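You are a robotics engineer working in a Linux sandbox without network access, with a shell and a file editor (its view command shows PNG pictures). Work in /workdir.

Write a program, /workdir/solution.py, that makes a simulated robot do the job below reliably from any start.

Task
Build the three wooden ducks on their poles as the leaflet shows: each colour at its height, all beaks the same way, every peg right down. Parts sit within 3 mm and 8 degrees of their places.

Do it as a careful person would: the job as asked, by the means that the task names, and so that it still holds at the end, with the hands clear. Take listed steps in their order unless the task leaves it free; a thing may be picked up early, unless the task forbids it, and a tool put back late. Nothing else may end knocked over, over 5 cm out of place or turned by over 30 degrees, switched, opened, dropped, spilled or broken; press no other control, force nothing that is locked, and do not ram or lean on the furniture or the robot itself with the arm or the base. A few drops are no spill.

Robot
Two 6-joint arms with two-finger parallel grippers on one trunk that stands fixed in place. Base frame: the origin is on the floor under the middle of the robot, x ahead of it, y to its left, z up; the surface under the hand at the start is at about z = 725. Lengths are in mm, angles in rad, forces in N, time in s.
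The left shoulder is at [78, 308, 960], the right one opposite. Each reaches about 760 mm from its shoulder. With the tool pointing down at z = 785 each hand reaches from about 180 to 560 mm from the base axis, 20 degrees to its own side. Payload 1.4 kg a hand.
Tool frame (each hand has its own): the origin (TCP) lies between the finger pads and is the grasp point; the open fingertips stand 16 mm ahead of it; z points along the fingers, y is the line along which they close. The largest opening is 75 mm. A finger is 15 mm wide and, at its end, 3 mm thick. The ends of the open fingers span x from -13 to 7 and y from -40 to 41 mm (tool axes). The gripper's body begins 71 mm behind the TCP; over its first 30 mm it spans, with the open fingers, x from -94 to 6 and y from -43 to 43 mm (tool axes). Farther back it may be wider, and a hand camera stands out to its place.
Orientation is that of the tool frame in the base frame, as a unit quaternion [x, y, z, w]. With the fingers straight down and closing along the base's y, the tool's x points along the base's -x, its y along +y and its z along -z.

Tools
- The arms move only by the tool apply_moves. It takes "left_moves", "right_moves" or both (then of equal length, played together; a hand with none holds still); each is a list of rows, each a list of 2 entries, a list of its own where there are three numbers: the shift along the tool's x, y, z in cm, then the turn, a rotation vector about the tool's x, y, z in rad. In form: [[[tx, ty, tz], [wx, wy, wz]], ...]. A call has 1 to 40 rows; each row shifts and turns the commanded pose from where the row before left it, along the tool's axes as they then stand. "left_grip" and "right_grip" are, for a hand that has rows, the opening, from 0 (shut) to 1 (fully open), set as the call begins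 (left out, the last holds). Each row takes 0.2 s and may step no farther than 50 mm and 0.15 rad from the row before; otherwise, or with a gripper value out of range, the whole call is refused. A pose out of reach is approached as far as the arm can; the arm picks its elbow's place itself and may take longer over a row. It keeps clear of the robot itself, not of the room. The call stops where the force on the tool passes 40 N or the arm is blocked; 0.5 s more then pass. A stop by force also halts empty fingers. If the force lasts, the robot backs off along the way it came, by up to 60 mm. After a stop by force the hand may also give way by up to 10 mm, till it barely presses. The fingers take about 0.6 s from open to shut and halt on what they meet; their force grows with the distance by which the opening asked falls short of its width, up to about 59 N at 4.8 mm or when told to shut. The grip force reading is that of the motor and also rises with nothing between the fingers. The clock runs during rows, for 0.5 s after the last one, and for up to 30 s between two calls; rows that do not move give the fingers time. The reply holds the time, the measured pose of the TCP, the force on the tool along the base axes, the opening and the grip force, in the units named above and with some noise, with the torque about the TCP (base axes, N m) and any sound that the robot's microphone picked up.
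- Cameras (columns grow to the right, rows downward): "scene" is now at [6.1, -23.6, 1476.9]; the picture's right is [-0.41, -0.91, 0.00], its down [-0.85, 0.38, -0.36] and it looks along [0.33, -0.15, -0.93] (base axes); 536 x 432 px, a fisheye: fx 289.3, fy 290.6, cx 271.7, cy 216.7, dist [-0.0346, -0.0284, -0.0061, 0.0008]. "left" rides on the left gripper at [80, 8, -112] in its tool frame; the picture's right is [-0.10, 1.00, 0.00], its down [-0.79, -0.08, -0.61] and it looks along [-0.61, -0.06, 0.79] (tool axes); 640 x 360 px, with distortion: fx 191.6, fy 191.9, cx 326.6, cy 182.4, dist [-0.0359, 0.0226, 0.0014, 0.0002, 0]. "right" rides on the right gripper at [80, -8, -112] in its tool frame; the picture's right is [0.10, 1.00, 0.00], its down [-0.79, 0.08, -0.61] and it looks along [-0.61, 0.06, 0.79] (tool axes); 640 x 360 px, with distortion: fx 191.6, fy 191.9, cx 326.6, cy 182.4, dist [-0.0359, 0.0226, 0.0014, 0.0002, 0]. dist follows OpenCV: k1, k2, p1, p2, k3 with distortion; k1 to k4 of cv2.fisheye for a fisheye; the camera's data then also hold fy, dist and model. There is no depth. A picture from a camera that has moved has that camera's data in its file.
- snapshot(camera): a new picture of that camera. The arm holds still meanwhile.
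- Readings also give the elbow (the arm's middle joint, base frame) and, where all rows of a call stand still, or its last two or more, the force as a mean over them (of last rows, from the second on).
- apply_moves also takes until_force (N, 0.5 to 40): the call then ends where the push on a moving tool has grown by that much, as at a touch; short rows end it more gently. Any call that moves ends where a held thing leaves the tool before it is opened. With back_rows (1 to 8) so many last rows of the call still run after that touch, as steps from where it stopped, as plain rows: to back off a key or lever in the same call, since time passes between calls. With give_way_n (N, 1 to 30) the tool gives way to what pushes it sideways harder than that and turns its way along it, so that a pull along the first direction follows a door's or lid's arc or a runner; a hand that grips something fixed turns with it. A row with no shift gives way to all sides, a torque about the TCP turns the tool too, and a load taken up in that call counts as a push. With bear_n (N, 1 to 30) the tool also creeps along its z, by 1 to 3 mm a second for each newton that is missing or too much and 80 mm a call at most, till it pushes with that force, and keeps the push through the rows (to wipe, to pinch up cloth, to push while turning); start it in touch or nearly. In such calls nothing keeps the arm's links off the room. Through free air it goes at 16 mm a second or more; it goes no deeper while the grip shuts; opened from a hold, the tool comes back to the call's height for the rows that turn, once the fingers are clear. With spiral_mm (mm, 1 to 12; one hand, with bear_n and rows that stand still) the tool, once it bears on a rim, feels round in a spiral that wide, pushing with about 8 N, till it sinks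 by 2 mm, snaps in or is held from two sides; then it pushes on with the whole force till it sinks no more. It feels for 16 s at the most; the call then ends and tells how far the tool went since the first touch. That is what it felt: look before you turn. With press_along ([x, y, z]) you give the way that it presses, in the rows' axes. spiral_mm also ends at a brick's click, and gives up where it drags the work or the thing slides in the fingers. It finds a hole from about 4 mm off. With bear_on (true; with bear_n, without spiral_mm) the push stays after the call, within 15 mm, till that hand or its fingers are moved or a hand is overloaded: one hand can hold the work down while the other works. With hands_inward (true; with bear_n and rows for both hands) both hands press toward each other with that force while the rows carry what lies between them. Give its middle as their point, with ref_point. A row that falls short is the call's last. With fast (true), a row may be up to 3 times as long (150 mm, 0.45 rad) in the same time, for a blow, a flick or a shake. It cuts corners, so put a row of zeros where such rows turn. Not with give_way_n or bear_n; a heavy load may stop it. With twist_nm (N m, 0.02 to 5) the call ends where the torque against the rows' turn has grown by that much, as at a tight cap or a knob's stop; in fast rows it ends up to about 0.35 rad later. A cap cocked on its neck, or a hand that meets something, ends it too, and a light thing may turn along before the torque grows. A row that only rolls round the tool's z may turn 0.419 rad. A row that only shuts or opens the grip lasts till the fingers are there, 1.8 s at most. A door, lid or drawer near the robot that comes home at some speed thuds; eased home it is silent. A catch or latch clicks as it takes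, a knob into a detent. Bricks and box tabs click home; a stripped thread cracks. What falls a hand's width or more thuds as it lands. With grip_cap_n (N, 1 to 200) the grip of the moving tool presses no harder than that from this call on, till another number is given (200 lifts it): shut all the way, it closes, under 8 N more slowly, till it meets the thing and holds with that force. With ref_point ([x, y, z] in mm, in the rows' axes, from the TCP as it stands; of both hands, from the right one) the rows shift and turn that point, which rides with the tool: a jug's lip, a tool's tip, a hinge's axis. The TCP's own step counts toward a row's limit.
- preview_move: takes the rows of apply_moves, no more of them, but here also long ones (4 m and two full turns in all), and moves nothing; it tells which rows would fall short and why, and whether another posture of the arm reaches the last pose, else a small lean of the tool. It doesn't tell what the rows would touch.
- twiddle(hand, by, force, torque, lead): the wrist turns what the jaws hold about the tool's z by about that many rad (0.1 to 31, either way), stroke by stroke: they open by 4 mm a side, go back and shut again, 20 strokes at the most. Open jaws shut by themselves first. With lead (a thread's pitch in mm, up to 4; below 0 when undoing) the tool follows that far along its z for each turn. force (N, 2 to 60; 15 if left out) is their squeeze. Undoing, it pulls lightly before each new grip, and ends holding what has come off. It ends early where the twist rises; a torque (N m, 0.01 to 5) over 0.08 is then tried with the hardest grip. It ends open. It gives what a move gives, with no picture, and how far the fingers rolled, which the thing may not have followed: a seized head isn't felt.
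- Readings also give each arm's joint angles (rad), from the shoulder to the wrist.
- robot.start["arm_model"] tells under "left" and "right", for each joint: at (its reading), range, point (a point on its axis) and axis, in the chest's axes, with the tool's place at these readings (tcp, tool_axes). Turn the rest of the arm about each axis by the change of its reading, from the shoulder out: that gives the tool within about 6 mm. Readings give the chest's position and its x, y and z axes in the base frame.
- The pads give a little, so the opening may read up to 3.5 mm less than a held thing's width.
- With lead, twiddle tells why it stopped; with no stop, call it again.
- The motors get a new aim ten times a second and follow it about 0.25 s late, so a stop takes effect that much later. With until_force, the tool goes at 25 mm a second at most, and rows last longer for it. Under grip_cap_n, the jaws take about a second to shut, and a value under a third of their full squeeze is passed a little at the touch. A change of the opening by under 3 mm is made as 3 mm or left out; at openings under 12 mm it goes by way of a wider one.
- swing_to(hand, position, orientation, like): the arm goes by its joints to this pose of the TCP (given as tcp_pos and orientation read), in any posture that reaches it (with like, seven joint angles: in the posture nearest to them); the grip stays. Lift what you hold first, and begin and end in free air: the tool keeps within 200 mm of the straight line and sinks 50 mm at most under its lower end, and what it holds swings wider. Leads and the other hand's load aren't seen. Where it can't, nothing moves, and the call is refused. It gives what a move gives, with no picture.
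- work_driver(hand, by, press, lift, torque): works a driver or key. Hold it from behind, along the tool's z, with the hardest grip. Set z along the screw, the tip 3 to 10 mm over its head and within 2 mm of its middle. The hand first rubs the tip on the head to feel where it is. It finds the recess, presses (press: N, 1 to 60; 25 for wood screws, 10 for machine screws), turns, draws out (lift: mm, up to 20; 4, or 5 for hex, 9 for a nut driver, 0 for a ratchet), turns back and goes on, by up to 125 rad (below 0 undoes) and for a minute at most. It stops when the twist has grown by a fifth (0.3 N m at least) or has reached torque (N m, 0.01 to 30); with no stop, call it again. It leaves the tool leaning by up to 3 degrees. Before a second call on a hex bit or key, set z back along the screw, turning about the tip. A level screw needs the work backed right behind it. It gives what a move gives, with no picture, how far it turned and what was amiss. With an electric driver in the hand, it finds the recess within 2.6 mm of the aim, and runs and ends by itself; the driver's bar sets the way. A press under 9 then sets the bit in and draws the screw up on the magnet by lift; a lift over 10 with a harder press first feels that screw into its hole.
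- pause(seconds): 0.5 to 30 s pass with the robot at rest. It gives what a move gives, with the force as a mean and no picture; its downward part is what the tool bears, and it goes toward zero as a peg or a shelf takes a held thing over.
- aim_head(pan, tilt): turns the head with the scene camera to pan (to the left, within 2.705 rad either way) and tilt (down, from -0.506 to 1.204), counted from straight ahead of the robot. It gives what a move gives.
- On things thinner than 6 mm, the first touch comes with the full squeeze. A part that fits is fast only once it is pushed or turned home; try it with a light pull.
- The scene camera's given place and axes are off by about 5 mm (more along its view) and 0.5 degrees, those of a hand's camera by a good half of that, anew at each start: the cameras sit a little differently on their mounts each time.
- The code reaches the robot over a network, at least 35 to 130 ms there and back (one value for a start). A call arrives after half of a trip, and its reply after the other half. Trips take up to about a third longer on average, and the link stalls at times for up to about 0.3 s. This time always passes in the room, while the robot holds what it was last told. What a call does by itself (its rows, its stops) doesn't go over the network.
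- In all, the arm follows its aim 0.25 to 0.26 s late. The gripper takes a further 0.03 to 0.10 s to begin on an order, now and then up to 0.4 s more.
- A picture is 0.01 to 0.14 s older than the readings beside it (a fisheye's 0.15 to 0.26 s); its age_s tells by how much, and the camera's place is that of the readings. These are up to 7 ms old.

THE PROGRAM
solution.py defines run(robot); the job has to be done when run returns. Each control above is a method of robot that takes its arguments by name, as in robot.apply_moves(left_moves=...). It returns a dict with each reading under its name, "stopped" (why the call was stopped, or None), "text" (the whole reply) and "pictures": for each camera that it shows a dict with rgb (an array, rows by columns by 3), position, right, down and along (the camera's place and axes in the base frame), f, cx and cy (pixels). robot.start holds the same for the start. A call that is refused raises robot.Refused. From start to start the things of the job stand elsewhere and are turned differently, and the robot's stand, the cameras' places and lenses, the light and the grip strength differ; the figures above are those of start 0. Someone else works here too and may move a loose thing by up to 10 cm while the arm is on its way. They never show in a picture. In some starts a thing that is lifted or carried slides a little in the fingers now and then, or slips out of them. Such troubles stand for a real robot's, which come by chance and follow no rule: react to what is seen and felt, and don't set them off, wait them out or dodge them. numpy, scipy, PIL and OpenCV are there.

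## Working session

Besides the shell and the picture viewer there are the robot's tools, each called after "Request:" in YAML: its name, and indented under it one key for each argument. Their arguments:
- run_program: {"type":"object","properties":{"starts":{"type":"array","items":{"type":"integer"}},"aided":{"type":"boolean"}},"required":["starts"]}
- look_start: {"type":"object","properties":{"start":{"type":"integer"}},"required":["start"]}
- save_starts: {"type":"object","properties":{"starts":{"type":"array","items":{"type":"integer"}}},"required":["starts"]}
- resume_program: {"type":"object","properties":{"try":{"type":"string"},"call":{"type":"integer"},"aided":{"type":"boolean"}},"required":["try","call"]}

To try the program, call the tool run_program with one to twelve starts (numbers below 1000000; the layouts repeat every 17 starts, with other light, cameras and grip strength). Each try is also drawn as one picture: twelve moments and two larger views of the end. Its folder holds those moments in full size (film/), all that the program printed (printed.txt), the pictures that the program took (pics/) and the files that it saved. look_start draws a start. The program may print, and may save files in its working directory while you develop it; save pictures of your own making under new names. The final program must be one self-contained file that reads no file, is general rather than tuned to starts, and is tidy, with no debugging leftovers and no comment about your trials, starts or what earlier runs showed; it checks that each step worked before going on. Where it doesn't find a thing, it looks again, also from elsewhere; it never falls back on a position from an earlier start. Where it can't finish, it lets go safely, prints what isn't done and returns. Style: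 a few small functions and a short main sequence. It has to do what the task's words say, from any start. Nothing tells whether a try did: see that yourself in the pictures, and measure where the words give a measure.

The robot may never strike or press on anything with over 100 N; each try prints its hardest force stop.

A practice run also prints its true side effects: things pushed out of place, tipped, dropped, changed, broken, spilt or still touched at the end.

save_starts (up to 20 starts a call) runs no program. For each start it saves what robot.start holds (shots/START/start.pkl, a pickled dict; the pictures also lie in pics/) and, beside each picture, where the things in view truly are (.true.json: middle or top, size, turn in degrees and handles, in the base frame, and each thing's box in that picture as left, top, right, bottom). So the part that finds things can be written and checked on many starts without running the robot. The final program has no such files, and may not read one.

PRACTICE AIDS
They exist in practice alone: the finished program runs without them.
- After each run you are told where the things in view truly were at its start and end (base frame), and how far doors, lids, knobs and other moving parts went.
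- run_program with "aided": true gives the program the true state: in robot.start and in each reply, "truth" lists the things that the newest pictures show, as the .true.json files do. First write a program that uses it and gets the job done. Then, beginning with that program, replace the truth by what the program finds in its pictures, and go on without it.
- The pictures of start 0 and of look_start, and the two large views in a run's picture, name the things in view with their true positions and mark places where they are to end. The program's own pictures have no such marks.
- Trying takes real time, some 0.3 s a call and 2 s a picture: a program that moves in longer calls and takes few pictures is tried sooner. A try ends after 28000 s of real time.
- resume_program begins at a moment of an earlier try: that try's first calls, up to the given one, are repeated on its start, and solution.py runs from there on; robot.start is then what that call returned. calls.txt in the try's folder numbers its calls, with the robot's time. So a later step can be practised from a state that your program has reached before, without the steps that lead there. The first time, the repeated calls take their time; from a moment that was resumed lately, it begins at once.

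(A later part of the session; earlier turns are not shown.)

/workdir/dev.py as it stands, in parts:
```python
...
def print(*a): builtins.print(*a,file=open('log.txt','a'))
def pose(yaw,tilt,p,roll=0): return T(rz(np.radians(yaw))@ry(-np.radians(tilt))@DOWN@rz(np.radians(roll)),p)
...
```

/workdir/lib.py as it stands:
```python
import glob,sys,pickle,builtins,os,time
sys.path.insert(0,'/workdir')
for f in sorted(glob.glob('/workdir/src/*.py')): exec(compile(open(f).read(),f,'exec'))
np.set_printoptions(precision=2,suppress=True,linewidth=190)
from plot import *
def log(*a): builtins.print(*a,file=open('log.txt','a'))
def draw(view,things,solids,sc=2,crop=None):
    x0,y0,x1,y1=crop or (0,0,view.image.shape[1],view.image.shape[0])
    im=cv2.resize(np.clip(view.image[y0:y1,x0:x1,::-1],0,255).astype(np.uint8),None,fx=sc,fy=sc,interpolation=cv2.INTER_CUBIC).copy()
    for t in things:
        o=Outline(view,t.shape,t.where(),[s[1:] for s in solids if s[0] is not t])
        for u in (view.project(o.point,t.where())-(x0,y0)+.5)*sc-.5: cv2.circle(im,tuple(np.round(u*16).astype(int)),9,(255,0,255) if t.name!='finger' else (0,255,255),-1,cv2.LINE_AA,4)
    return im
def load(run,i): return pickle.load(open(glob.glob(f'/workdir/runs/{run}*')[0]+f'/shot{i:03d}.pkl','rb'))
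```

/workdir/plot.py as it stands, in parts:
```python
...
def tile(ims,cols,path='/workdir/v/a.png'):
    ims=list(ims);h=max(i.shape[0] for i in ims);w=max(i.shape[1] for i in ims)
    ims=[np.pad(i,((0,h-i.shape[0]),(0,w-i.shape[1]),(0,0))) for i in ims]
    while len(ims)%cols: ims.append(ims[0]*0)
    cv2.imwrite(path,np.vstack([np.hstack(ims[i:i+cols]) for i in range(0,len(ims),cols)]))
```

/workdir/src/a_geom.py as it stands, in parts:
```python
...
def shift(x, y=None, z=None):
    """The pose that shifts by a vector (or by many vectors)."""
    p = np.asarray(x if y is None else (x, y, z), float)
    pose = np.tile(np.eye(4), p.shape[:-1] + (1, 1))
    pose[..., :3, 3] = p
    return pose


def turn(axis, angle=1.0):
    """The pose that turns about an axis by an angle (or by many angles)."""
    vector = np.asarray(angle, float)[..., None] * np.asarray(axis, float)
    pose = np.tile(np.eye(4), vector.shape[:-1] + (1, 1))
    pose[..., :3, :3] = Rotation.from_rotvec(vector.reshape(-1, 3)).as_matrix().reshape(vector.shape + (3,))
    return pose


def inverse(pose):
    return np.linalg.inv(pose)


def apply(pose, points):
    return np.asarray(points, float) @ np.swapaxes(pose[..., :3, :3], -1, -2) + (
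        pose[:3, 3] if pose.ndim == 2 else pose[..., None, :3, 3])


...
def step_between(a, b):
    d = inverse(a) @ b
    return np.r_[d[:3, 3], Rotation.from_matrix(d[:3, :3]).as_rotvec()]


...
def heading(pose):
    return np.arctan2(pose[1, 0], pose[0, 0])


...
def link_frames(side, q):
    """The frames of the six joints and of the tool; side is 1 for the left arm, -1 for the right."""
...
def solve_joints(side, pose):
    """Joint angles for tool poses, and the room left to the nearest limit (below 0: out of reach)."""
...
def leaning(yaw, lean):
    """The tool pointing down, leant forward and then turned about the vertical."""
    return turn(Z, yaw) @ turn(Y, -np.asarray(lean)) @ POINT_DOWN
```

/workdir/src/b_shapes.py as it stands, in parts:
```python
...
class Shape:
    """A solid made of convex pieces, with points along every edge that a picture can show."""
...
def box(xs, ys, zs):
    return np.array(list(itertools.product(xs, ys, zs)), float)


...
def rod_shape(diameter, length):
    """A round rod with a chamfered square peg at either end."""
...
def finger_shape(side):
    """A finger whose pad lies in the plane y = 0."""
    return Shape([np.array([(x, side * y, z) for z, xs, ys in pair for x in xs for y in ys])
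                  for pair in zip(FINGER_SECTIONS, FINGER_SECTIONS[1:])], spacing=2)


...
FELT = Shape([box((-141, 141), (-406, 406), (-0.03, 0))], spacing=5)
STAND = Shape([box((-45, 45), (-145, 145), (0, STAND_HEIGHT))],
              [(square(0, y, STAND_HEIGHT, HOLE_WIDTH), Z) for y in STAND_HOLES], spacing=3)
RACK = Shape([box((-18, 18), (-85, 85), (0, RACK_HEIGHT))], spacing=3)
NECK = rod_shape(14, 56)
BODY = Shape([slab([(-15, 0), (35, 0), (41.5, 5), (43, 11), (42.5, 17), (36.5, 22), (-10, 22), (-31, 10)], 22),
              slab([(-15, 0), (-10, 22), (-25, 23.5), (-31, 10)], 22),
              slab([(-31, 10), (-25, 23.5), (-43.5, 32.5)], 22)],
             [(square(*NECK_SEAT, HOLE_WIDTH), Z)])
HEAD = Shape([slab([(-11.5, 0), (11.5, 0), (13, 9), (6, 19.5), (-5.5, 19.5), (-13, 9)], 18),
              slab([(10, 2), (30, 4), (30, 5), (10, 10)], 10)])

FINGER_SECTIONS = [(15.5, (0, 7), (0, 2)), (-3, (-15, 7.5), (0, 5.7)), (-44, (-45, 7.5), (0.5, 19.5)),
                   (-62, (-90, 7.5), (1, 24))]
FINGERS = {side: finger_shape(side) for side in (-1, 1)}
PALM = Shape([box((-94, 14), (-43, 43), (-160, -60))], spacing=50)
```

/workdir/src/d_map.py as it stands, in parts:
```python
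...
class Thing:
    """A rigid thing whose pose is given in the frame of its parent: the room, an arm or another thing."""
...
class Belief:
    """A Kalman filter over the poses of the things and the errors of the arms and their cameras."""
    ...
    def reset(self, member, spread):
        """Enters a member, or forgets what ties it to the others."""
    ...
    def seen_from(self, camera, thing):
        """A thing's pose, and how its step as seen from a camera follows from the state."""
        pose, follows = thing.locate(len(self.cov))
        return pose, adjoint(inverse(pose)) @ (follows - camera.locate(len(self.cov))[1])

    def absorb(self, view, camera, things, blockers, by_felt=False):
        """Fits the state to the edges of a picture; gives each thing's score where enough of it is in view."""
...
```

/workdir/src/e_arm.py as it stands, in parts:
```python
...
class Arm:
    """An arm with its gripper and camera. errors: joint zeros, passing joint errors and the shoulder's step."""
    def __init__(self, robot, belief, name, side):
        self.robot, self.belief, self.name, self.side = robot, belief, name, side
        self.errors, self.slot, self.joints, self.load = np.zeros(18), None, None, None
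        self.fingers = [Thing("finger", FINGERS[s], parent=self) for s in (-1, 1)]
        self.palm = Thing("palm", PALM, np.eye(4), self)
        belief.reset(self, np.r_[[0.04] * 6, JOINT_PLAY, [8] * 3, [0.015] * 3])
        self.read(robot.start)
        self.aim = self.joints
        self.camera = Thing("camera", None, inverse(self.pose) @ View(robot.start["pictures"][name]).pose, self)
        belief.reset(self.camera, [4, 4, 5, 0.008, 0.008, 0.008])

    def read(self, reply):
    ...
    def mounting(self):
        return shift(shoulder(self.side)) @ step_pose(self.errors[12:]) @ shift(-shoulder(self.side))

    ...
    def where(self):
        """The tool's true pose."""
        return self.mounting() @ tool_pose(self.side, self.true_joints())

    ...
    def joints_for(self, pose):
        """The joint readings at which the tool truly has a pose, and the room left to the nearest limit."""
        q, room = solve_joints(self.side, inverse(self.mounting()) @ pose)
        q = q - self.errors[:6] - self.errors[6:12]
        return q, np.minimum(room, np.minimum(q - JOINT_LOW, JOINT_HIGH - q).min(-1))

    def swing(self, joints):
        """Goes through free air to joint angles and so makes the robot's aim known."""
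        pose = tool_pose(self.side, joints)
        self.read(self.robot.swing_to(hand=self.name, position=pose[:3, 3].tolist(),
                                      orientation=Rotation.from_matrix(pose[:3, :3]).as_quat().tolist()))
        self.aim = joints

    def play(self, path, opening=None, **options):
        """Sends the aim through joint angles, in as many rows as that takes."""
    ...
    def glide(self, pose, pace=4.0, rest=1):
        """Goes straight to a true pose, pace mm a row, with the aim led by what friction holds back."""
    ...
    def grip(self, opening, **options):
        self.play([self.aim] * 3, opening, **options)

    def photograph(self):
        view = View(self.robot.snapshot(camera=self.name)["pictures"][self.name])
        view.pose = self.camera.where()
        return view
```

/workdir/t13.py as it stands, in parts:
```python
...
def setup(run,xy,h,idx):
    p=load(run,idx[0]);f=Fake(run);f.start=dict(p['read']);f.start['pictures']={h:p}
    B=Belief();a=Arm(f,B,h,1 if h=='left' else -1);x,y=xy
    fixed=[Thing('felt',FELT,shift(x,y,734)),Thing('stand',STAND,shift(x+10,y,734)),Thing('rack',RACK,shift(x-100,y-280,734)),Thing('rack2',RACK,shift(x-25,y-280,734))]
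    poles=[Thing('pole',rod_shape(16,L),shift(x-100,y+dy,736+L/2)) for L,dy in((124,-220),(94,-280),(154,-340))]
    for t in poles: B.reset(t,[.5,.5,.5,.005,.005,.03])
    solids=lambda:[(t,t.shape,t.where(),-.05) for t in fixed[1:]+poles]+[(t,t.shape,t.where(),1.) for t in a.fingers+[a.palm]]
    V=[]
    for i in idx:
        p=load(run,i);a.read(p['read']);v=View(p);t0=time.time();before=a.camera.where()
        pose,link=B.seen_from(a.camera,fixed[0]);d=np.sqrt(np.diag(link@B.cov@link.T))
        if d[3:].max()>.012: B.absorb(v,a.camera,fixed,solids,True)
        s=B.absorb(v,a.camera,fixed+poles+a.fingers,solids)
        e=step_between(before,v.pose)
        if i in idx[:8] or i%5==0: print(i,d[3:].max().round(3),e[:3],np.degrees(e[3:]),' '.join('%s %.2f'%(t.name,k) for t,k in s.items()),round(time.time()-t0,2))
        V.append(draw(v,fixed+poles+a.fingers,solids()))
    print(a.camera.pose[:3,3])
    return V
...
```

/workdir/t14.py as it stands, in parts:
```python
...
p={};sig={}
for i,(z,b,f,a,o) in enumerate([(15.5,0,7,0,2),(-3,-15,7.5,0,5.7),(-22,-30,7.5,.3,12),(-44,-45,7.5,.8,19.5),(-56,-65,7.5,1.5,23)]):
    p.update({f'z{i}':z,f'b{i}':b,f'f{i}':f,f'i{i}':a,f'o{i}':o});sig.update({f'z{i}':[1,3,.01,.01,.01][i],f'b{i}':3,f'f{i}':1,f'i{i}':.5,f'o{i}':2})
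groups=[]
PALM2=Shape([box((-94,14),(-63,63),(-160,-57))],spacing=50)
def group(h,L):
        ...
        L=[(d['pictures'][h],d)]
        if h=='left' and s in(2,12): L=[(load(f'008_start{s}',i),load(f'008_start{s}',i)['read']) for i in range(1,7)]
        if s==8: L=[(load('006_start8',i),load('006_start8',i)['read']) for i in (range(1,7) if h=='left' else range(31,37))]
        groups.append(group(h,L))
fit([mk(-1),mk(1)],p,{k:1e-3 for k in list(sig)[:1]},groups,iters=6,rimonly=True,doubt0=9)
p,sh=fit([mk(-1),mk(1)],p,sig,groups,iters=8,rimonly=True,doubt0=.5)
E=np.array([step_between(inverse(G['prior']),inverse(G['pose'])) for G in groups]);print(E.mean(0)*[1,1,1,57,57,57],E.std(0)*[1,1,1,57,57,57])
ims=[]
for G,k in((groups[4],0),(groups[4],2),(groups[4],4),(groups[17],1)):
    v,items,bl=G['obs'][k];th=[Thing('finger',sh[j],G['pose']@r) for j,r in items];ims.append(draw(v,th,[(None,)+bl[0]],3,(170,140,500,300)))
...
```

View /workdir/v/a.png

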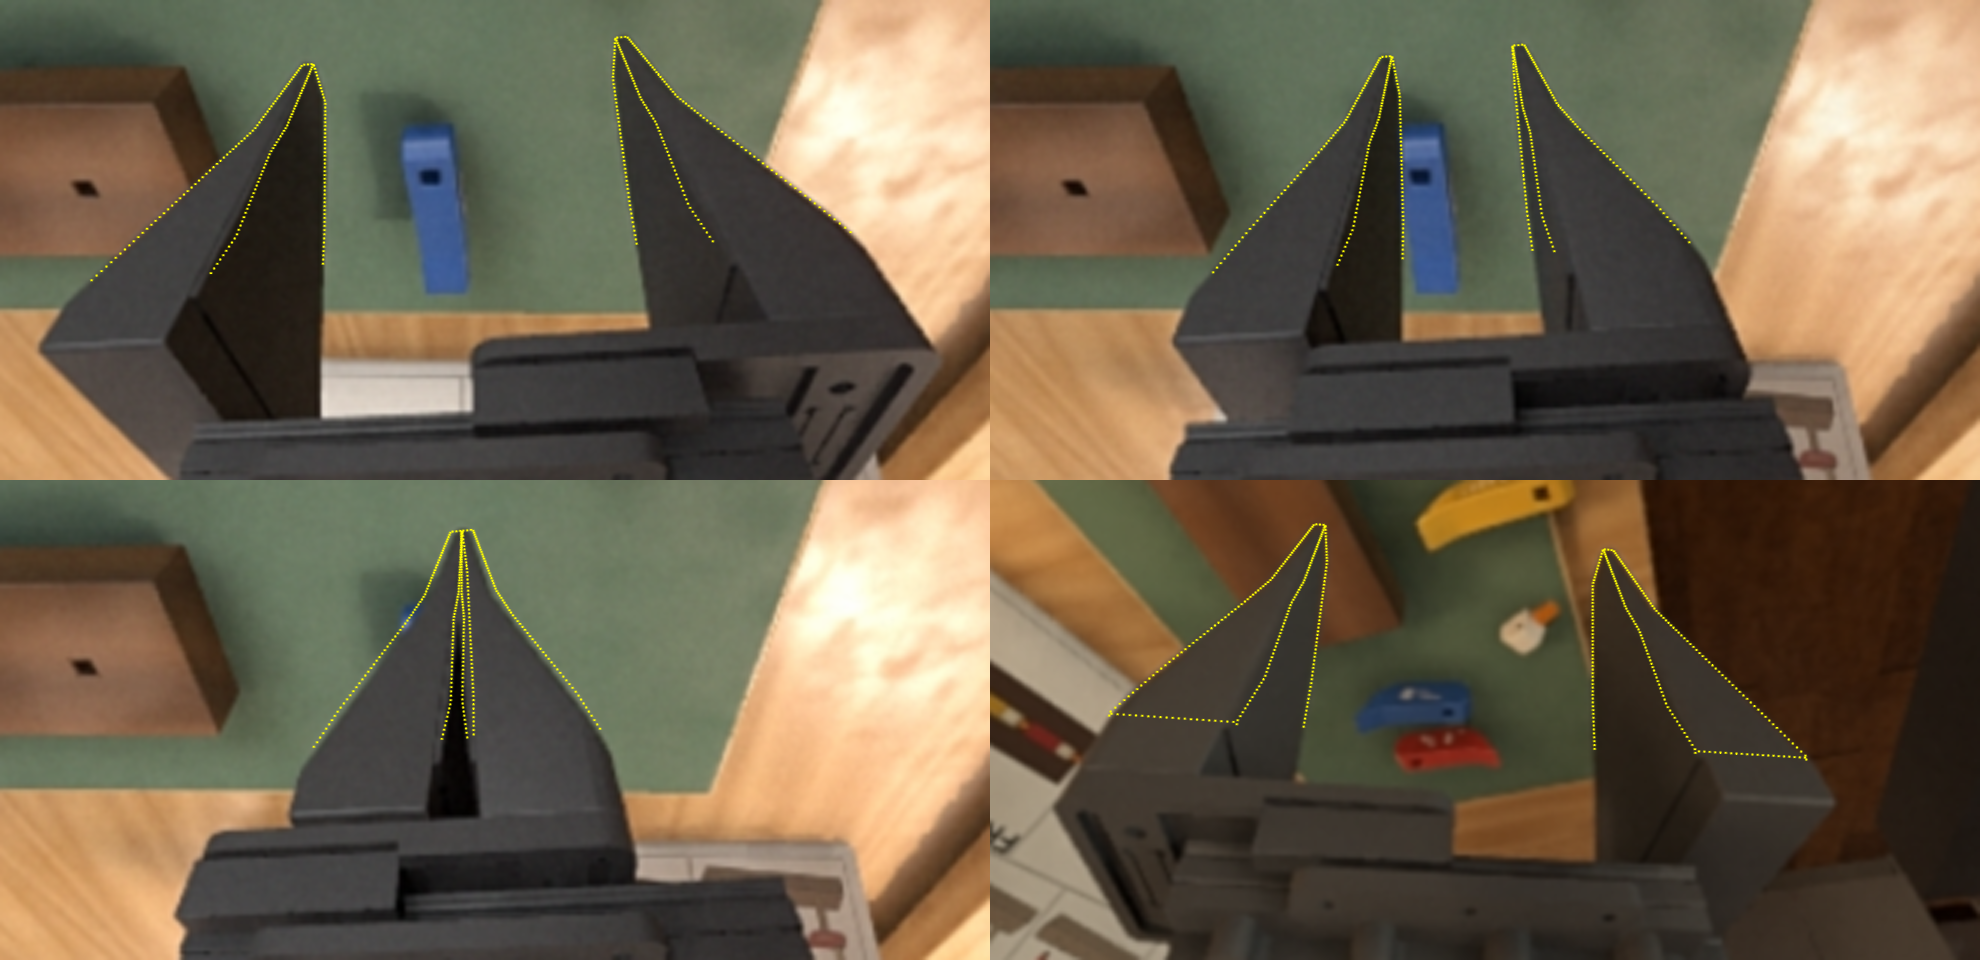

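```bash
cd /workdir; python3 - <<'E'
s=open('t14.py').read()
s=s.replace("[(15.5,0,7,0,2),(-3,-15,7.5,0,5.7),(-22,-30,7.5,.3,12),(-44,-45,7.5,.8,19.5),(-56,-65,7.5,1.5,23)]","[(15.5,-3,7.3,0,2.75),(-10,-24,7.2,.3,7.6),(-20,-32,7.5,.6,10.8),(-42,-46,7.5,1,20),(-52,-62,7.5,1.5,23)]").replace("[1,3,.01,.01,.01][i]","[5,5,1,1,5][i]").replace("for i in range(1,7)]\n        if s==8","for i in (1,2,3,4,6)]\n        if s==8").replace("(groups[4],4)","(groups[4],3)").replace("(-160,-57)","(-160,-55)").replace("iters=8,rimonly=True,doubt0=.5","iters=12,rimonly=True,doubt0=1")
s=s.replace("ims=[]","print([load('008_start2',i)['read']['left_width'] for i in range(1,7)]);print(E[[4,24,16,17]][:,:3])\nims=[]")
open('t14.py','w').write(s)
E
python3 t14.py; sed -i 's/+a.fingers,solids)/,solids)/; s/print(a.camera.pose\[:3,3\])/print(step_between(m0,a.camera.pose)[:3],np.sqrt(np.diag(B.cov)[a.camera.slot]))/; s/    V=\[\]/    V=[];m0=a.camera.pose.copy()/' t13.py; python3 t13.py | grep -v felt
```

```text
score 0.81 0.17 {'z0': (15.5, 0.0)}
score 0.84 0.17 {'z0': (13.77, 0.53), 'b0': (-4.57, 0.39), 'f0': (7.18, 0.38), 'i0': (-0.05, 0.04), 'o0': (2.78, 0.05), 'z1': (-10.49, 0.56), 'b1': (-25.25, 0.47), 'f1': (6.73, 0.38), 'i1': (0.41, 0.05), 'o1': (7.5, 0.09), 'z2': (-15.07, 0.58), 'b2': (-30.06, 0.52), 'f2': (7.28, 0.37), 'i2': (1.02, 0.07), 'o2': (8.37, 0.16), 'z3': (-43.3, 0.71), 'b3': (-48.82, 1.65), 'f3': (6.98, 0.38), 'i3': (1.04, 0.1), 'o3': (20.53, 0.28), 'z4': (-53.92, 0.62), 'b4': (-62.0, 3.0), 'f4': (7.83, 0.41), 'i4': (1.5, 0.5), 'o4': (23.8, 0.17)}
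[ 0.12  0.26 -1.71 -0.08  0.11  0.02] [2.05 1.83 3.51 0.19 0.25 0.19]
[75.0, 53.1, 30.0, 15.0, 0.0, 74.8]
[[  2.82  -0.43   2.7 ]
 [ -1.     0.93 -11.01]
 [  3.    -0.19  -1.09]
 [ -2.32   0.03 -10.89]]
[ 4.35  1.38 -1.27] [0.96 0.55 0.6  0.   0.   0.01]
[ 3.96 -0.29 -7.09] [0.98 0.52 0.56 0.   0.   0.01]
```

```bash
cd /workdir; python3 - <<'E'
s=open('src/b_shapes.py').read()
a=s.index('FINGER_SECTIONS = ');b=s.index('FINGERS = ')
s=s[:a]+'''FINGER_SECTIONS = [(15.1, (-5.3, 6.5), (0, 2.8)), (-11.5, (-28, 6.4), (0.6, 7.7)), (-42, (-49.5, 6.4), (1, 20.4)),
                   (-53, (-63, 7), (1.5, 23.8))]
'''+s[b:]
s=s.replace("PALM = Shape([box((-94, 14), (-43, 43), (-160, -60))], spacing=50)","PALM = Shape([box((-94, 8), (-62, 62), (-70, -52)), box((-94, 8), (-43, 43), (-170, -70))], spacing=50)")
s=s.replace('''    return Shape([np.array([(x, side * y, z) for z, xs, ys in pair for x in xs for y in ys])
                  for pair in zip(FINGER_SECTIONS, FINGER_SECTIONS[1:])], spacing=2)''','''    shape = Shape([[(x, side * y, z) for z, xs, ys in pair for x in xs for y in ys]
                   for pair in zip(FINGER_SECTIONS, FINGER_SECTIONS[1:])])
    shape.sharp[:] = False
    return shape''')
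open('src/b_shapes.py','w').write(s)
s=open('src/e_arm.py').read()
s=s.replace("[4, 4, 5, 0.008, 0.008, 0.008]","[2.2, 2.2, 4, 0.005, 0.005, 0.005]")
open('src/e_arm.py','w').write(s)
E
cat > exp.py <<'E'
from lib import *
D=np.radians
class Rec:
    def __init__(s,r): s.r=r;s.start=r.start;s.Refused=r.Refused;s.last=dict(r.start);s.n=0;s.calls=0;s.truth=None
    def __getattr__(s,k):
        def f(**kw):
            o=getattr(s.r,k)(**kw);s.calls+=1
            if o.get('stopped'): log('STOP',k,o['stopped'])
            if k=='snapshot':
                c=kw['camera'];p=dict(o['pictures'][c]);p['read']={k:v for k,v in s.last.items() if k not in('pictures','text')};p['cam']=c;p['truth']=s.truth=o.get('truth')
                pickle.dump(p,open(f'shot{s.n:03d}.pkl','wb'));s.n+=1
            else: s.last.update(o)
            return o
        return f
class W:
    def __init__(s,robot):
        s.r=robot;s.B=Belief();s.L=Arm(robot,s.B,'left',1);s.R=Arm(robot,s.B,'right',-1);s.arms=[s.L,s.R]
        for a in s.arms: a.swing(a.joints);a.play([s.park(a)])
        robot.aim_head(pan=0,tilt=1.1);robot.snapshot(camera='scene');s.tr=tr=robot.truth
        c=[t for t in tr if 'long pole' in t['name']][0]['centre'];x,y=s.x,s.y=c[0]+100,c[1]+340
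        s.felt=Thing('felt',FELT,shift(x,y,734));s.stand=Thing('stand',STAND,shift(x+10,y,734));s.B.reset(s.stand,[1,1,.2,.001,.001,.005])
        s.racks=[Thing('rack',RACK,shift(x+dx,y-280,734)) for dx in(-100,-25)];s.parts=[]
        for t in tr:
            n=t['name'];M=shift(t['centre'])@turn(Z,D(t['yaw']+180))
            if 'pole' in n: sh=rod_shape(16,t['size'][2])
            elif 'neck' in n: sh=NECK
            elif 'body' in n: sh=BODY;M=M@shift(0,0,-16.3)
            elif 'head' in n: sh=HEAD;M=M@shift(-8.5,0,-9.5)
            else: continue
            if t['tilt']: continue
            p=Thing(n,sh,M);s.B.reset(p,[1,1,.5,.003,.003,.02]);s.parts.append(p)
    def park(s,a): return solve_joints(a.side,shift(220,480*a.side,1000)@leaning(.5*a.side,0))[0]
    def get(s,n,k=0): return [p for p in s.parts if n in p.name][k]
    def solids(s): return [(t,t.shape,t.where(),-.05) for t in [s.stand]+s.racks+s.parts]+[(t,t.shape,t.where(),1.) for a in s.arms for t in a.fingers+[a.palm]]
    def look(s,a,fingers=False,show=None):
        v=a.photograph();fixed=[s.felt,s.stand]+s.racks;b=a.where()
        link=s.B.seen_from(a.camera,s.felt)[1]
        if np.diag(link@s.B.cov@link.T)[3:].max()>.012**2: s.B.absorb(v,a.camera,fixed,s.solids,True)
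        th=fixed+s.parts+(a.fingers if fingers else []);sc=s.B.absorb(v,a.camera,th,s.solids)
        log('  shot',s.r.n-1,a.name,'tool moved',a.where()[:3,3]-b[:3,3],' '.join('%s %.2f'%(t.name[:8],k) for t,k in sc.items() if t in(show or []) or t is s.felt or t is s.stand or t.name=='finger'))
        cv2.imwrite(f'o{s.r.n-1:03d}.jpg',draw(v,th,s.solids()),[1,92]);return v
    def go(s,a,P):
        q,room=a.joints_for(P);assert room>0,(P,q,room);a.play([q,q])
    def calib(s,a):
        for x,y,z,yaw,lean in((330,330,1000,-20,10),(380,150,960,-70,25),(330,200,950,40,5),(330,60,930,-15,35),(450,300,950,-100,20)):
            s.go(a,shift(x,y*a.side,z)@leaning(D(yaw)*a.side,D(lean)));s.look(a,True)
        log('mount',a.camera.pose[:3,3],a.errors[:6]*57)
    def attach(s,a,t):
        t.pose=inverse(a.where())@t.where();t.parent=a;log('held at',t.pose[:3,3],'w',a.width,a.reply[a.name+'_grasp_force']);s.B.reset(t,[1,1,.7,.02,.02,.02])
E
cat > solution.py <<'E'
import sys;sys.path.insert(0,'/workdir')
from exp import *
def run(robot):
    r=Rec(robot);w=W(r);L,R=w.L,w.R
    w.calib(L);L.play([w.park(L)]);w.calib(R)
    p=w.get('middle pole');G=shift(0,0,15)@leaning(0,D(45))
    def at(): return shift(p.where()[:3,3])@G
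    w.go(R,shift(-40,0,130)@at());R.grip(40)
    R.glide(at()@shift(0,0,-50),15);w.look(R,show=[p]);R.glide(at()@shift(0,0,-20));w.look(R,show=[p]);R.glide(at());w.look(R,show=[p])
    log('grasp err',step_between(at(),R.where()))
    R.grip(0,grip_cap_n=30);R.play([R.aim]*3);w.attach(R,p);w.look(R,show=[p]);log('rel',p.pose[:3,3])
    for k in range(3):
        R.glide(shift(0,0,8)@R.where());w.look(R,show=[p]);log('lift',p.where()[:3,3],'rel',p.pose[:3,3],R.force)
    R.glide(shift(0,0,40)@R.where(),10)
    def goal(h): return w.stand.where()@shift(0,-97.2,30+62+h)@turn(Z,np.pi/2)@inverse(p.pose)
    def err(tag): 
        e=inverse(w.stand.where()@shift(0,-97.2,30)@turn(Z,np.pi/2))@p.where()@shift(0,0,-62);log(tag,'tip',e[:3,3],np.degrees(step_between(np.eye(4),e)[3:]),'F',R.force,'rel',p.pose[:3,3],r.calls)
    R.glide(goal(40),20);w.look(R,show=[p])
    hole=apply(w.stand.where(),(0,-97.2,30))
    w.go(L,shift(hole+(-30,150,120))@leaning(D(-90),D(35)));L.glide(shift(hole+(0,70,35))@leaning(D(-90),D(35)),15);w.look(L,show=[p])
    R.glide(goal(18));err('hover');w.look(R,show=[p]);err('own');w.look(L,show=[p]);err('obs')
    R.glide(goal(3),3);err('hover');w.look(R,show=[p]);err('own');w.look(L,show=[p]);err('obs')
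    for k in range(3):
        R.glide(goal(15));R.glide(goal(-6),3);err('peck');w.look(R,show=[p]);w.look(L,show=[p]);err('obs')
    for k in range(4):
        R.play([R.joints_for(goal(-12-5*k))[0]]*2);err('push')
    w.look(R,show=[p]);w.look(L,show=[p]);err('obs')
    R.grip(40);R.glide(R.where()@shift(0,0,-50),10);r.snapshot(camera='left');r.snapshot(camera='right')
    pickle.dump(r.truth,open('truth.pkl','wb'))
E
```

```text
(no output)
```

Request:
run_program:
  starts: [0]
  aided: true

```text
start 0: the program ran to its end; ended at 115 s after 78 calls; force stops 0; side effects: none; picture: runs/012_start0/film.png
truly, at the start (base frame, mm): short pole middle [400.0, -395.0, 783.0], turned -90.0 degrees; red duck body middle [428.0, 309.0, 746.0], turned 32.0 degrees; duck neck middle [346.0, -117.0, 753.0], turned 81.0 degrees; duck head middle [514.0, 310.0, 738.0], turned -55.0 degrees; long pole middle [400.0, -455.0, 813.0], turned -90.0 degrees; yellow duck body middle [510.0, 119.0, 750.0], turned -90.0 degrees; duck neck middle [370.0, -368.0, 762.0], turned -23.0 degrees; duck head middle [385.0, 39.0, 743.0], turned 131.0 degrees; middle pole middle [400.0, -335.0, 798.0], turned -90.0 degrees; blue duck body middle [375.0, 214.0, 750.0], turned 130.0 degrees; duck neck middle [410.0, -521.0, 762.0], turned -131.0 degrees; duck head middle [344.0, 109.0, 739.0], turned -152.0 degrees; duck kit board middle [500.0, -115.0, 736.0], turned -90.0 degrees; walnut stand middle [510.0, -115.0, 749.0], turned -90.0 degrees
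truly, at the end (base frame, mm): short pole middle [400.0, -395.0, 783.0], turned -90.0 degrees; red duck body middle [428.0, 309.0, 746.0], turned 32.0 degrees; duck neck middle [346.0, -117.0, 753.0], turned 81.0 degrees; duck head middle [514.0, 310.0, 738.0], turned -55.0 degrees; long pole middle [400.0, -455.0, 813.0], turned -90.0 degrees; yellow duck body middle [510.0, 119.0, 750.0], turned -90.0 degrees; duck neck middle [370.0, -368.0, 762.0], turned -23.0 degrees; duck head middle [385.0, 39.0, 743.0], turned 131.0 degrees; middle pole middle [510.0, -212.0, 814.0], turned -90.0 degrees; duck neck middle [410.0, -521.0, 762.0], turned -131.0 degrees; walnut stand middle [510.0, -115.0, 749.0], turned -90.0 degrees; duck kit board middle [500.0, -115.0, 736.0], turned -90.0 degrees; wooden ducks leaflet middle [777.0, 82.0, 858.0], turned -90.0 degrees
```

```bash
cd /workdir; cat runs/012_start0/log.txt | sed 's/  */ /g'
```

```text
 shot 1 left tool moved [-2.49 2.08 1.52] felt 0.94 stand 0.95 finger 0.96 finger 0.98
 shot 2 left tool moved [ 4.06 0.82 -0.19] felt 0.97 stand 0.88 finger 0.95 finger 0.97
 shot 3 left tool moved [-0.01 -1.78 0.11] felt 0.96 stand 0.88 finger 0.94 finger 0.96
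 shot 4 left tool moved [ 0.12 1.8 -1.45] felt 0.97 stand 0.92 finger 0.89 finger 0.90
 shot 5 left tool moved [ 1.17 -1.96 -1.14] felt 0.91 stand 0.90 finger 0.65 finger 0.92
mount [ 80.78 7.59 -109.79] [ 0.37 0.44 -0.27 1.41 1.11 -2.57]
 shot 6 right tool moved [-2.01 2.47 -2.03] felt 0.98 stand 0.94 finger 0.98 finger 0.88
 shot 7 right tool moved [ 4.9 -7.76 0.03] felt 0.98 stand 0.78 finger 0.91 finger 0.90
 shot 8 right tool moved [ 0.79 2.46 -0.45] felt 0.99 stand 0.94 finger 0.95 finger 0.98
 shot 9 right tool moved [ 0.11 -0.18 -1.22] felt 0.98 stand 0.89 finger 0.86 finger 0.93
 shot 10 right tool moved [ 0.61 1.7 -0.47] felt 0.94 stand 0.91 finger 0.93 finger 0.66
mount [ 79.62 -7.33 -109.59] [-0.3 -0.36 1.2 3.89 -0.49 -2.71]
 shot 11 right tool moved [ 2.21 0.26 -0.62] felt 0.92 stand 0.85 middle p 0.92
 shot 12 right tool moved [-0.35 -0.75 -0.03] felt 0.93 stand 0.88 middle p 0.87
 shot 13 right tool moved [-0.17 -0.49 -0.17] felt 0.87 stand 0.88 middle p 0.90
grasp err [ 2.7 -0.37 -0.45 0. 0.01 0. ]
held at [ 9.1 0.86 10.44] w 15.0 29.2
 shot 14 right tool moved [0.01 0.31 0.03] felt 0.89 stand 0.85 middle p 0.89
rel [ 8.82 -0.02 10.55]
 shot 15 right tool moved [-0.06 0.9 -0.62] felt 0.92 stand 0.89 middle p 0.82
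lift [ 398.34 -335.33 806.47] rel [ 8.84 -0.06 10.68] [ 0.2 0.1 -3.8]
 shot 16 right tool moved [ 0.06 0.4 -0.12] felt 0.95 stand 0.85 middle p 0.85
lift [ 397.34 -335.25 815.13] rel [ 8.89 -0.09 10.73] [-0.5 0.1 -3.7]
 shot 17 right tool moved [-0.13 0.09 -0.15] felt 0.98 stand 0.79 middle p 0.89
lift [ 396.05 -335.04 823.7 ] rel [ 8.9 -0.09 10.86] [ 1.2 0.6 -3.4]
 shot 18 right tool moved [-0.36 -1.06 -1.26] felt 0.99 stand 0.96 middle p 0.96
 shot 19 left tool moved [-2.69 3.37 -3.4 ] felt 0.98 stand 0.65 middle p 0.70
hover tip [-0.21 2.34 16.92] [ 0.75 0.09 -0.08] F [0.9 0.3 2. ] rel [ 8.89 -0.09 10.76] 51
 shot 20 right tool moved [ 0.1 -0.3 0.12] felt 0.98 stand 0.89 middle p 0.89
own tip [-0.56 2.18 17.02] [ 0.73 0.13 -0.3 ] F [0.9 0.3 2. ] rel [ 8.87 -0.09 10.79] 52
 shot 21 left tool moved [-0.01 0.6 0.09] felt 0.98 stand 0.69 middle p 0.87
obs tip [-0.55 2.06 16.94] [ 0.54 0.13 -0.32] F [0.9 0.3 2. ] rel [ 8.95 -0.1 10.77] 53
hover tip [0.46 2.19 1.36] [ 0.52 -0.17 -0.08] F [1.1 1. 1.8] rel [ 8.95 -0.1 10.77] 54
 shot 22 right tool moved [-0.23 0.55 -0.32] felt 0.98 stand 0.60 middle p 0.83
own tip [0.96 2.5 1.06] [ 0.55 -0.14 -0.09] F [1.1 1. 1.8] rel [ 8.97 -0.1 10.75] 55
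 shot 23 left tool moved [-0.04 0.03 -0.03] felt 0.98 stand 0.70 middle p 0.67
obs tip [0.94 2.39 1.01] [ 0.68 -0.13 -0.14] F [1.1 1. 1.8] rel [ 8.86 -0.09 10.89] 56
peck tip [-0.4 -0.73 -4.34] [-0.24 0. -0.07] F [0.1 0.5 2.3] rel [ 8.86 -0.09 10.89] 58
 shot 24 right tool moved [-0.34 0.85 -0.33] felt 0.98 stand 0.56 middle p 0.83
 shot 25 left tool moved [-0.03 0.01 -0.04] felt 0.95 stand 0.75 middle p 0.77
obs tip [ 0.43 -0.4 -4.69] [-0.04 -0.01 0.12] F [0.1 0.5 2.3] rel [ 8.77 -0.09 11. ] 60
peck tip [ 0.11 -0.5 -4.3 ] [ 0.06 -0.05 -0.03] F [0.5 0.6 1.6] rel [ 8.77 -0.09 11. ] 62
 shot 26 right tool moved [-0.15 0.38 -0.24] felt 0.98 stand 0.54 middle p 0.82
 shot 27 left tool moved [-0.03 -0. -0.04] felt 0.85 stand 0.63 middle p 0.75
obs tip [ 0.4 -0.45 -4.57] [ 0.1 -0.02 -0.02] F [0.5 0.6 1.6] rel [ 8.74 -0.09 11.04] 64
peck tip [ 0.53 -0.56 -3.9 ] [-0.1 -0.14 -0.02] F [1. 0.1 1.9] rel [ 8.74 -0.09 11.04] 66
 shot 28 right tool moved [-0.18 0.19 -0.28] felt 0.97 stand 0.52 middle p 0.84
 shot 29 left tool moved [-0.04 -0.01 -0.03] felt 0.76 stand 0.47 middle p 0.68
obs tip [ 0.6 -0.55 -4.27] [-0.06 -0.09 -0.07] F [1. 0.1 1.9] rel [ 8.74 -0.1 11.07] 68
push tip [ 0.61 -1.19 -6.46] [-0.33 -0.05 0.03] F [-0.4 -0.1 1.5] rel [ 8.74 -0.1 11.07] 69
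push tip [ 0.51 -1.34 -11.56] [-0.33 -0.1 -0.08] F [-0.1 0.3 2.2] rel [ 8.74 -0.1 11.07] 70
push tip [ 0.72 -1.16 -12.13] [-0.34 -0.06 0.02] F [-3.2 -0.2 5.7] rel [ 8.74 -0.1 11.07] 71
push tip [ 0.73 -5.92 -12.45] [-1.22 -0.13 -0.2 ] F [-2.9 -0.9 7.7] rel [ 8.74 -0.1 11.07] 72
 shot 30 right tool moved [ 0.34 -0.31 0.39] felt 0.98 stand 0.53 middle p 0.71
 shot 31 left tool moved [-0.02 0.02 -0.01] felt 0.69 stand 0.34 middle p 0.16
obs tip [ 0.42 -6.35 -12.03] [-1.29 -0.15 -0.3 ] F [-2.9 -0.9 7.7] rel [ 8.74 -0.1 11.07] 74
```

```bash
cd /workdir; cat > ov.py <<'E'
import sys,cv2,glob,numpy as np
from plot import tile
# ov.py run idxs scale [x0 y0 x1 y1 cols] (coordinates in the original picture)
d=glob.glob(f'/workdir/runs/{sys.argv[1]}*')[0];sc=float(sys.argv[3])/2
b=[2*int(v) for v in sys.argv[4:8]] if len(sys.argv)>7 else [0,0,1280,864];ims=[]
for i in sys.argv[2].split(','):
    im=cv2.resize(cv2.imread(f'{d}/o{int(i):03d}.jpg')[b[1]:b[3],b[0]:b[2]],None,fx=sc,fy=sc,interpolation=cv2.INTER_AREA if sc<1 else cv2.INTER_CUBIC);cv2.putText(im,i,(5,22),0,.7,(0,255,255),2);ims.append(im)
tile(ims,min(len(ims),int(sys.argv[8]) if len(sys.argv)>8 else 2))
E
python3 ov.py 012 22,23,30,31 1.3
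```

```text
(no output)
```

View /workdir/v/a.png

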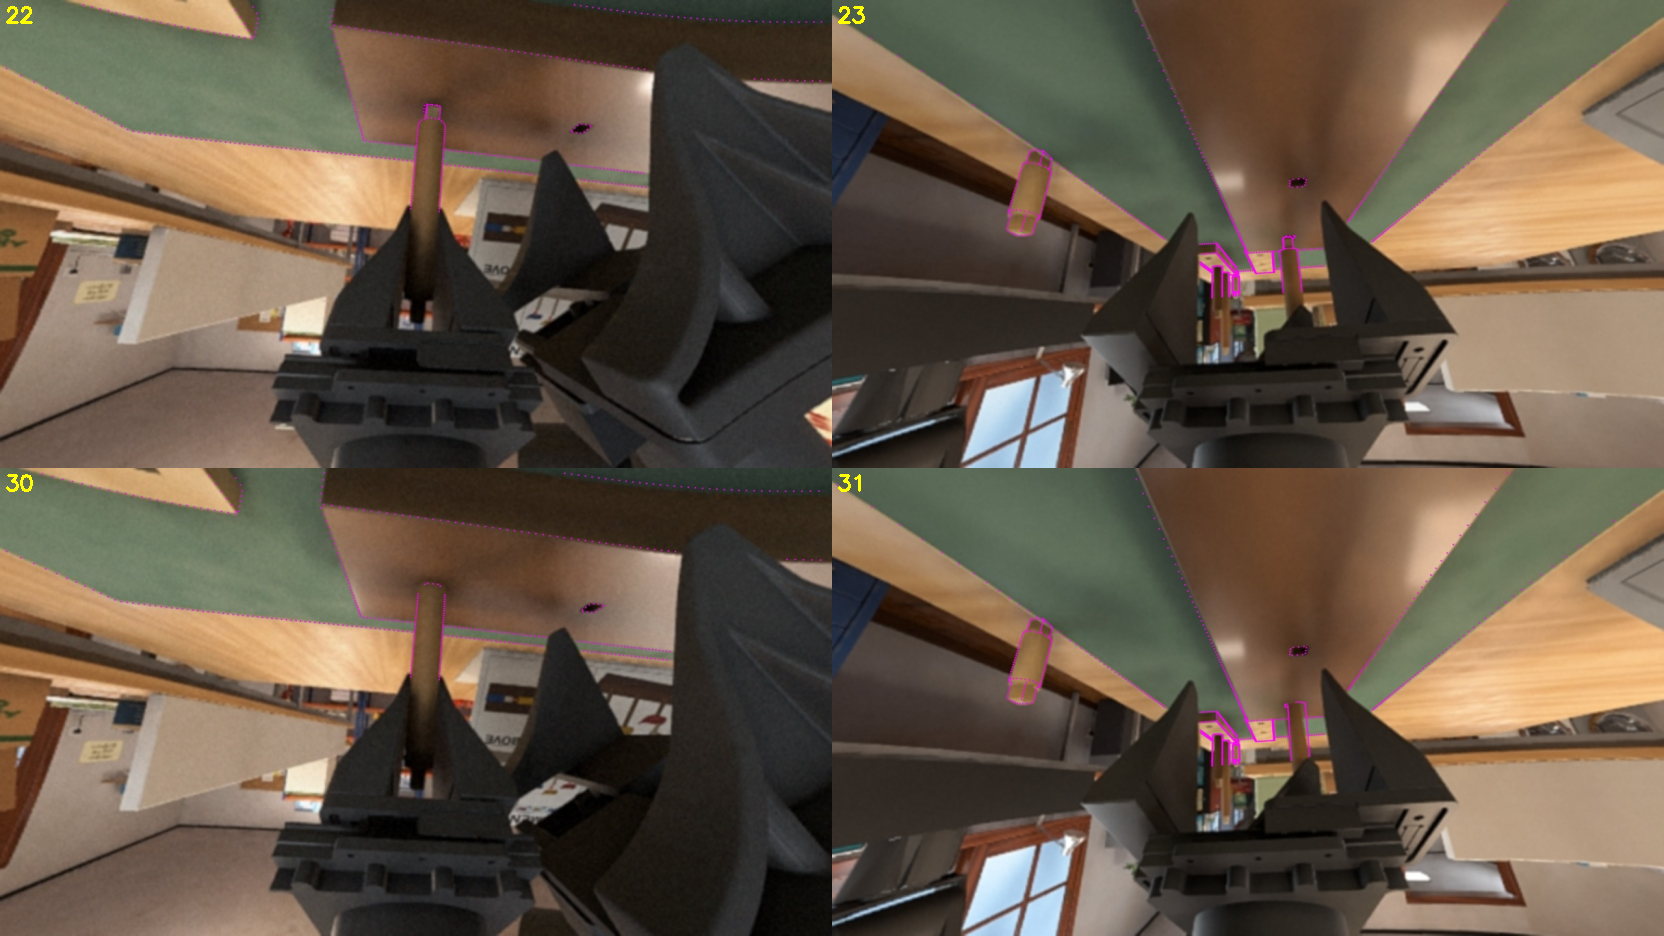

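```bash
cd /workdir; cat > src/f_room.py <<'E'

# ---------------------------------------------------------------- keeping clear

def hand_balls(side, opening):
    """Balls (x, y, z, radius) that cover the gripper and its camera, in the tool's frame."""
    heights, backs, thicknesses = np.array([(-z, xs[0], ys[1]) for z, xs, ys in FINGER_SECTIONS] + [(62, -90, 24)]).T
    balls = []
    for z in (14, 10, 5, -1, -8, -16, -25, -35, -46, -58):
        back, r = np.interp(-z, heights, backs), np.interp(-z, heights, thicknesses) / 2
        for x in np.linspace(back + r, 6.5 - r, 2 + int((6.5 - back) / (2.5 * r + 5))):
            balls += [(x, s * (opening / 2 + r), z, 1.15 * r) for s in (-1, 1)]
    balls += [(x, y, -76, 17) for x in (-80, -56, -32, -8) for y in (-30, -10, 10, 30)]
    balls += [(-44, 0, z, 35) for z in (-110, -140, -166)]
    return np.array(balls + [(x, 0, -125, 11) for x in (0, 18, 36, 54)] + [(83, 8 * side, -116, 21)])


def shape_balls(shape, pose):
    """Balls that cover a long shape, in the frame that its pose is given in."""
    size = shape.high - shape.low
    reach = np.eye(3)[size.argmax()] * (size.max() - size.min()) / 2
    middles = apply(pose, np.linspace(shape.centre - reach, shape.centre + reach, 2 + int(size.max() / 12)))
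    return np.c_[middles, np.full(len(middles), np.median(size) / 2 + 1)]


def robot_balls(arm, joints, carried):
    """The middles (for each posture) and radii of balls that cover an arm with the balls that its tool carries."""
    frames = [arm.mounting() @ f for f in link_frames(arm.side, joints + arm.errors[:6])]
    elbow, knuckle, wrist = (frames[k][..., None, :3, 3] for k in (2, 3, 4))
    links = [elbow + (knuckle - elbow) * k / 5 for k in range(6)] + [(knuckle + wrist) / 2]
    return np.concatenate([apply(frames[-1], carried[:, :3])] + links, -2), np.r_[carried[:, 3], [42] * len(links)]


class Obstacles:
    """The table and boxes round the things on it."""

    def __init__(self, things):
        self.boxes = [(inverse(t.where()), p.min(0), p.max(0), apply(t.where(), box(*zip(p.min(0), p.max(0)))))
                      for t in things for p in t.shape.pieces]

    def gap(self, middles, radii, enough=30):
        """The narrowest gap between the obstacles and each set of balls."""
        gaps = np.minimum(middles[..., 2] - TABLE_Z - radii, enough).reshape(-1)
        radii, flat = np.broadcast_to(radii, middles.shape[:-1]).reshape(-1), middles.reshape(-1, 3)
        lows, highs = flat - (radii + enough)[:, None], flat + (radii + enough)[:, None]
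        for into, low, high, corners in self.boxes:
            near = np.flatnonzero(lows[:, 2] < corners[:, 2].max())
            near = near[((lows[near] < corners.max(0)) & (highs[near] > corners.min(0))).all(1)]
            local = apply(into, flat[near])
            outside = np.maximum(np.maximum(low - local, local - high), 0)
            gaps[near] = np.minimum(gaps[near], np.linalg.norm(outside, axis=1) - radii[near])
        return gaps.reshape(middles.shape[:-1]).min(-1)
E
cat >> exp.py <<'E'
def armgap(a,qa,ca,b,qb,cb):
    m1,r1=robot_balls(a,qa,ca);m2,r2=robot_balls(b,qb,cb)
    return (np.linalg.norm(m1[...,:,None,:]-m2,axis=-1)-r1[:,None]-r2).min((-1,-2))
def pick(w,a,p,G,op,force=30):
    at=lambda:p.where()@G
    w.go(a,shift(0,0,110)@at());a.grip(op)
    a.glide(shift(0,0,50)@at(),15);w.look(a,show=[p]);a.glide(shift(0,0,22)@at());w.look(a,show=[p]);a.glide(at());w.look(a,show=[p])
    log('grasp err',step_between(at(),a.where()))
    a.grip(0,grip_cap_n=force);a.play([a.aim]*3);w.attach(a,p);w.look(a,show=[p])
    a.glide(shift(0,0,30)@a.where());w.look(a,show=[p]);log('rel',p.pose[:3,3]);a.glide(shift(0,0,90)@a.where(),15)
def showoff(w,a,b,p,n,rng):
    qb=b.joints_for(shift(330,70*b.side,930)@leaning(D(-75)*b.side,D(65)))[0];b.play([qb,qb]);b.grip(75);w.look(b)
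    ca=np.vstack([hand_balls(a.side,a.width),shape_balls(p.shape,p.pose)]);cb=hand_balls(b.side,75);ob=Obstacles([w.stand]+[t for t in w.parts if t is not p])
    k=0
    for it in range(20000):
        c=apply(b.where(),(rng.uniform(50,70),rng.uniform(-35,35),rng.uniform(-35,10)))
        P=shift(c)@leaning(rng.uniform(-2.2,2.2),rng.uniform(.2,2))@turn(Z,rng.uniform(-2,2))@shift(-apply(p.pose,p.shape.centre));q,room=a.joints_for(P)
        if room<.08 or armgap(a,q,ca,b,b.joints,cb)<14: continue
        for j in range(6):
            via=a.joints_for(shift(rng.uniform(-30,60),a.side*rng.uniform(20,90),rng.uniform(-20,40))@P) if j else (q,1)
            path=np.vstack([np.linspace(a.joints,via[0],25),np.linspace(via[0],q,12)])
            if via[1]>.05 and armgap(a,path,ca,b,b.joints,cb).min()>13 and ob.gap(*robot_balls(a,path,ca)).min()>15: break
        else: continue
        a.play([via[0],q,q]);w.look(a,show=[p]);w.look(b,show=[p]);w.shown.append((w.r.n-1,w.r.n-2,p.name,b.camera.where(),a.camera.where(),p.where(),[(t.shape,t.where(),1.) for x in w.arms for t in x.fingers+[x.palm]]));k+=1
        if k==n: break
    pickle.dump([s[:6]+([(None if sh is PALM else (-1 if sh is FINGERS[-1] else 1),M) for sh,M,_ in s[6]],) for s in w.shown],open('shown.pkl','wb'))
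    b.glide(b.where()@shift(0,0,-60),20);b.play([w.park(b)])
def putback(w,a,p,M):
    G=inverse(p.pose);w.go(a,shift(0,0,120)@M@G);a.glide(shift(0,0,20)@M@G,15);a.glide(shift(0,0,-2)@M@G);a.grip(45);p.pose=p.where();p.parent=None;a.glide(shift(0,0,90)@a.where(),15)
E
cat > solution.py <<'E'
import sys;sys.path.insert(0,'/workdir')
from exp import *
def run(robot):
    r=Rec(robot);w=W(r);L,R=w.L,w.R;w.shown=[];rng=np.random.default_rng(0)
    w.calib(R);R.play([w.park(R)]);w.calib(L)
    p=w.get('yellow');M=p.where();pick(w,L,p,shift(-12,0,20)@leaning(np.pi,D(10)),45);showoff(w,L,R,p,12,rng);putback(w,L,p,M)
    p=[t for t in w.parts if 'head' in t.name and abs(t.pose[1,3]-173)<20][0];M=p.where();pick(w,L,p,shift(0,0,21)@leaning(np.pi,D(10)),45);showoff(w,L,R,p,12,rng);putback(w,L,p,M)
    p=[t for t in w.parts if 'neck' in t.name and abs(t.pose[1,3]+34)<20][0];M=p.where();pick(w,L,p,shift(0,0,8)@leaning(-heading(M)+D(-40),D(45)),36);showoff(w,L,R,p,12,rng)
E
```

```text
(no output)
```

Request:
run_program:
  starts: [8]
  aided: true

```text
start 8: the program ran to its end; ended at 297 s after 136 calls; force stops 0; side effects: sotdae neck0 is still touched; picture: runs/013_start8/film.png
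truly, at the start (base frame, mm): short pole middle [400.0, -295.0, 783.0], turned -90.0 degrees; red duck body middle [489.0, 284.0, 750.0], turned 175.0 degrees; duck neck middle [359.0, -34.0, 762.0], turned -19.0 degrees; duck head middle [342.0, 242.0, 734.0], turned -100.0 degrees; long pole middle [400.0, -355.0, 813.0], turned -90.0 degrees; yellow duck body middle [384.0, 67.0, 750.0], turned 0.0 degrees; duck neck middle [534.0, -357.0, 762.0], turned -134.0 degrees; duck head middle [359.0, 333.0, 743.0], turned -118.0 degrees; middle pole middle [400.0, -235.0, 798.0], turned -90.0 degrees; blue duck body middle [494.0, 222.0, 750.0], turned -15.0 degrees; duck neck middle [369.0, -432.0, 753.0], turned 27.0 degrees; duck head middle [388.0, 173.0, 743.0], turned 27.0 degrees; walnut stand middle [510.0, -15.0, 749.0], turned -90.0 degrees; duck kit board middle [500.0, -15.0, 736.0], turned -90.0 degrees
truly, at the end (base frame, mm): short pole middle [400.0, -295.0, 783.0], turned -90.0 degrees; duck neck middle [363.0, -38.0, 881.0], turned -19.0 degrees; duck head middle [342.0, 242.0, 734.0], turned -100.0 degrees; long pole middle [400.0, -355.0, 813.0], turned -90.0 degrees; yellow duck body middle [379.0, 68.0, 750.0], turned 2.0 degrees; duck neck middle [534.0, -357.0, 762.0], turned -134.0 degrees; duck head middle [359.0, 333.0, 743.0], turned -118.0 degrees; middle pole middle [400.0, -235.0, 798.0], turned -90.0 degrees; blue duck body middle [494.0, 222.0, 750.0], turned -15.0 degrees; duck neck middle [369.0, -432.0, 753.0], turned 27.0 degrees; duck head middle [386.0, 172.0, 743.0], turned 27.0 degrees; walnut stand middle [510.0, -15.0, 749.0], turned -90.0 degrees; duck kit board middle [500.0, -15.0, 736.0], turned -90.0 degrees
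truly, parts that move: ginger sweet carton back flap turns from 0 (shut) to 108 (open) degrees: 106 at the start, 106 to 106 on the way, 106 at the end
```

```bash
cd /workdir; grep -v shot runs/013_start8/log.txt | sed 's/  */ /g'; python3 -c "
import pickle;print([(s[0],s[2][:8]) for s in pickle.load(open('runs/013_start8/shown.pkl','rb'))])"
```

```text
mount [ 85.13 -9.19 -117.79] [-0.06 -0.38 0.24 1.25 -0.46 0.5 ]
mount [ 80.26 10.26 -111.5 ] [ 0.8 0.42 0.5 0.43 2.5 -3.02]
grasp err [ 1.13 1.24 0.32 -0. 0.01 -0. ]
held at [13.36 -1.11 16.09] w 21.7 27.6
rel [13.06 -0.93 15.79]
grasp err [ 1.99 0.57 1.66 -0.01 0.01 0. ]
held at [ 1.63 -0.78 18.99] w 17.8 27.8
rel [ 1.83 -0.31 17.79]
grasp err [ 3.05 -0.21 -0.45 -0. 0.01 -0. ]
held at [ 2.83 -0.03 5.83] w 12.9 27.7
rel [2.33 0.08 5.8 ]
[(18, 'yellow d'), (20, 'yellow d'), (28, 'duck hea'), (30, 'duck hea'), (32, 'duck hea'), (34, 'duck hea'), (36, 'duck hea'), (38, 'duck hea'), (40, 'duck hea'), (42, 'duck hea'), (44, 'duck hea'), (46, 'duck hea'), (48, 'duck hea'), (50, 'duck hea')]
```

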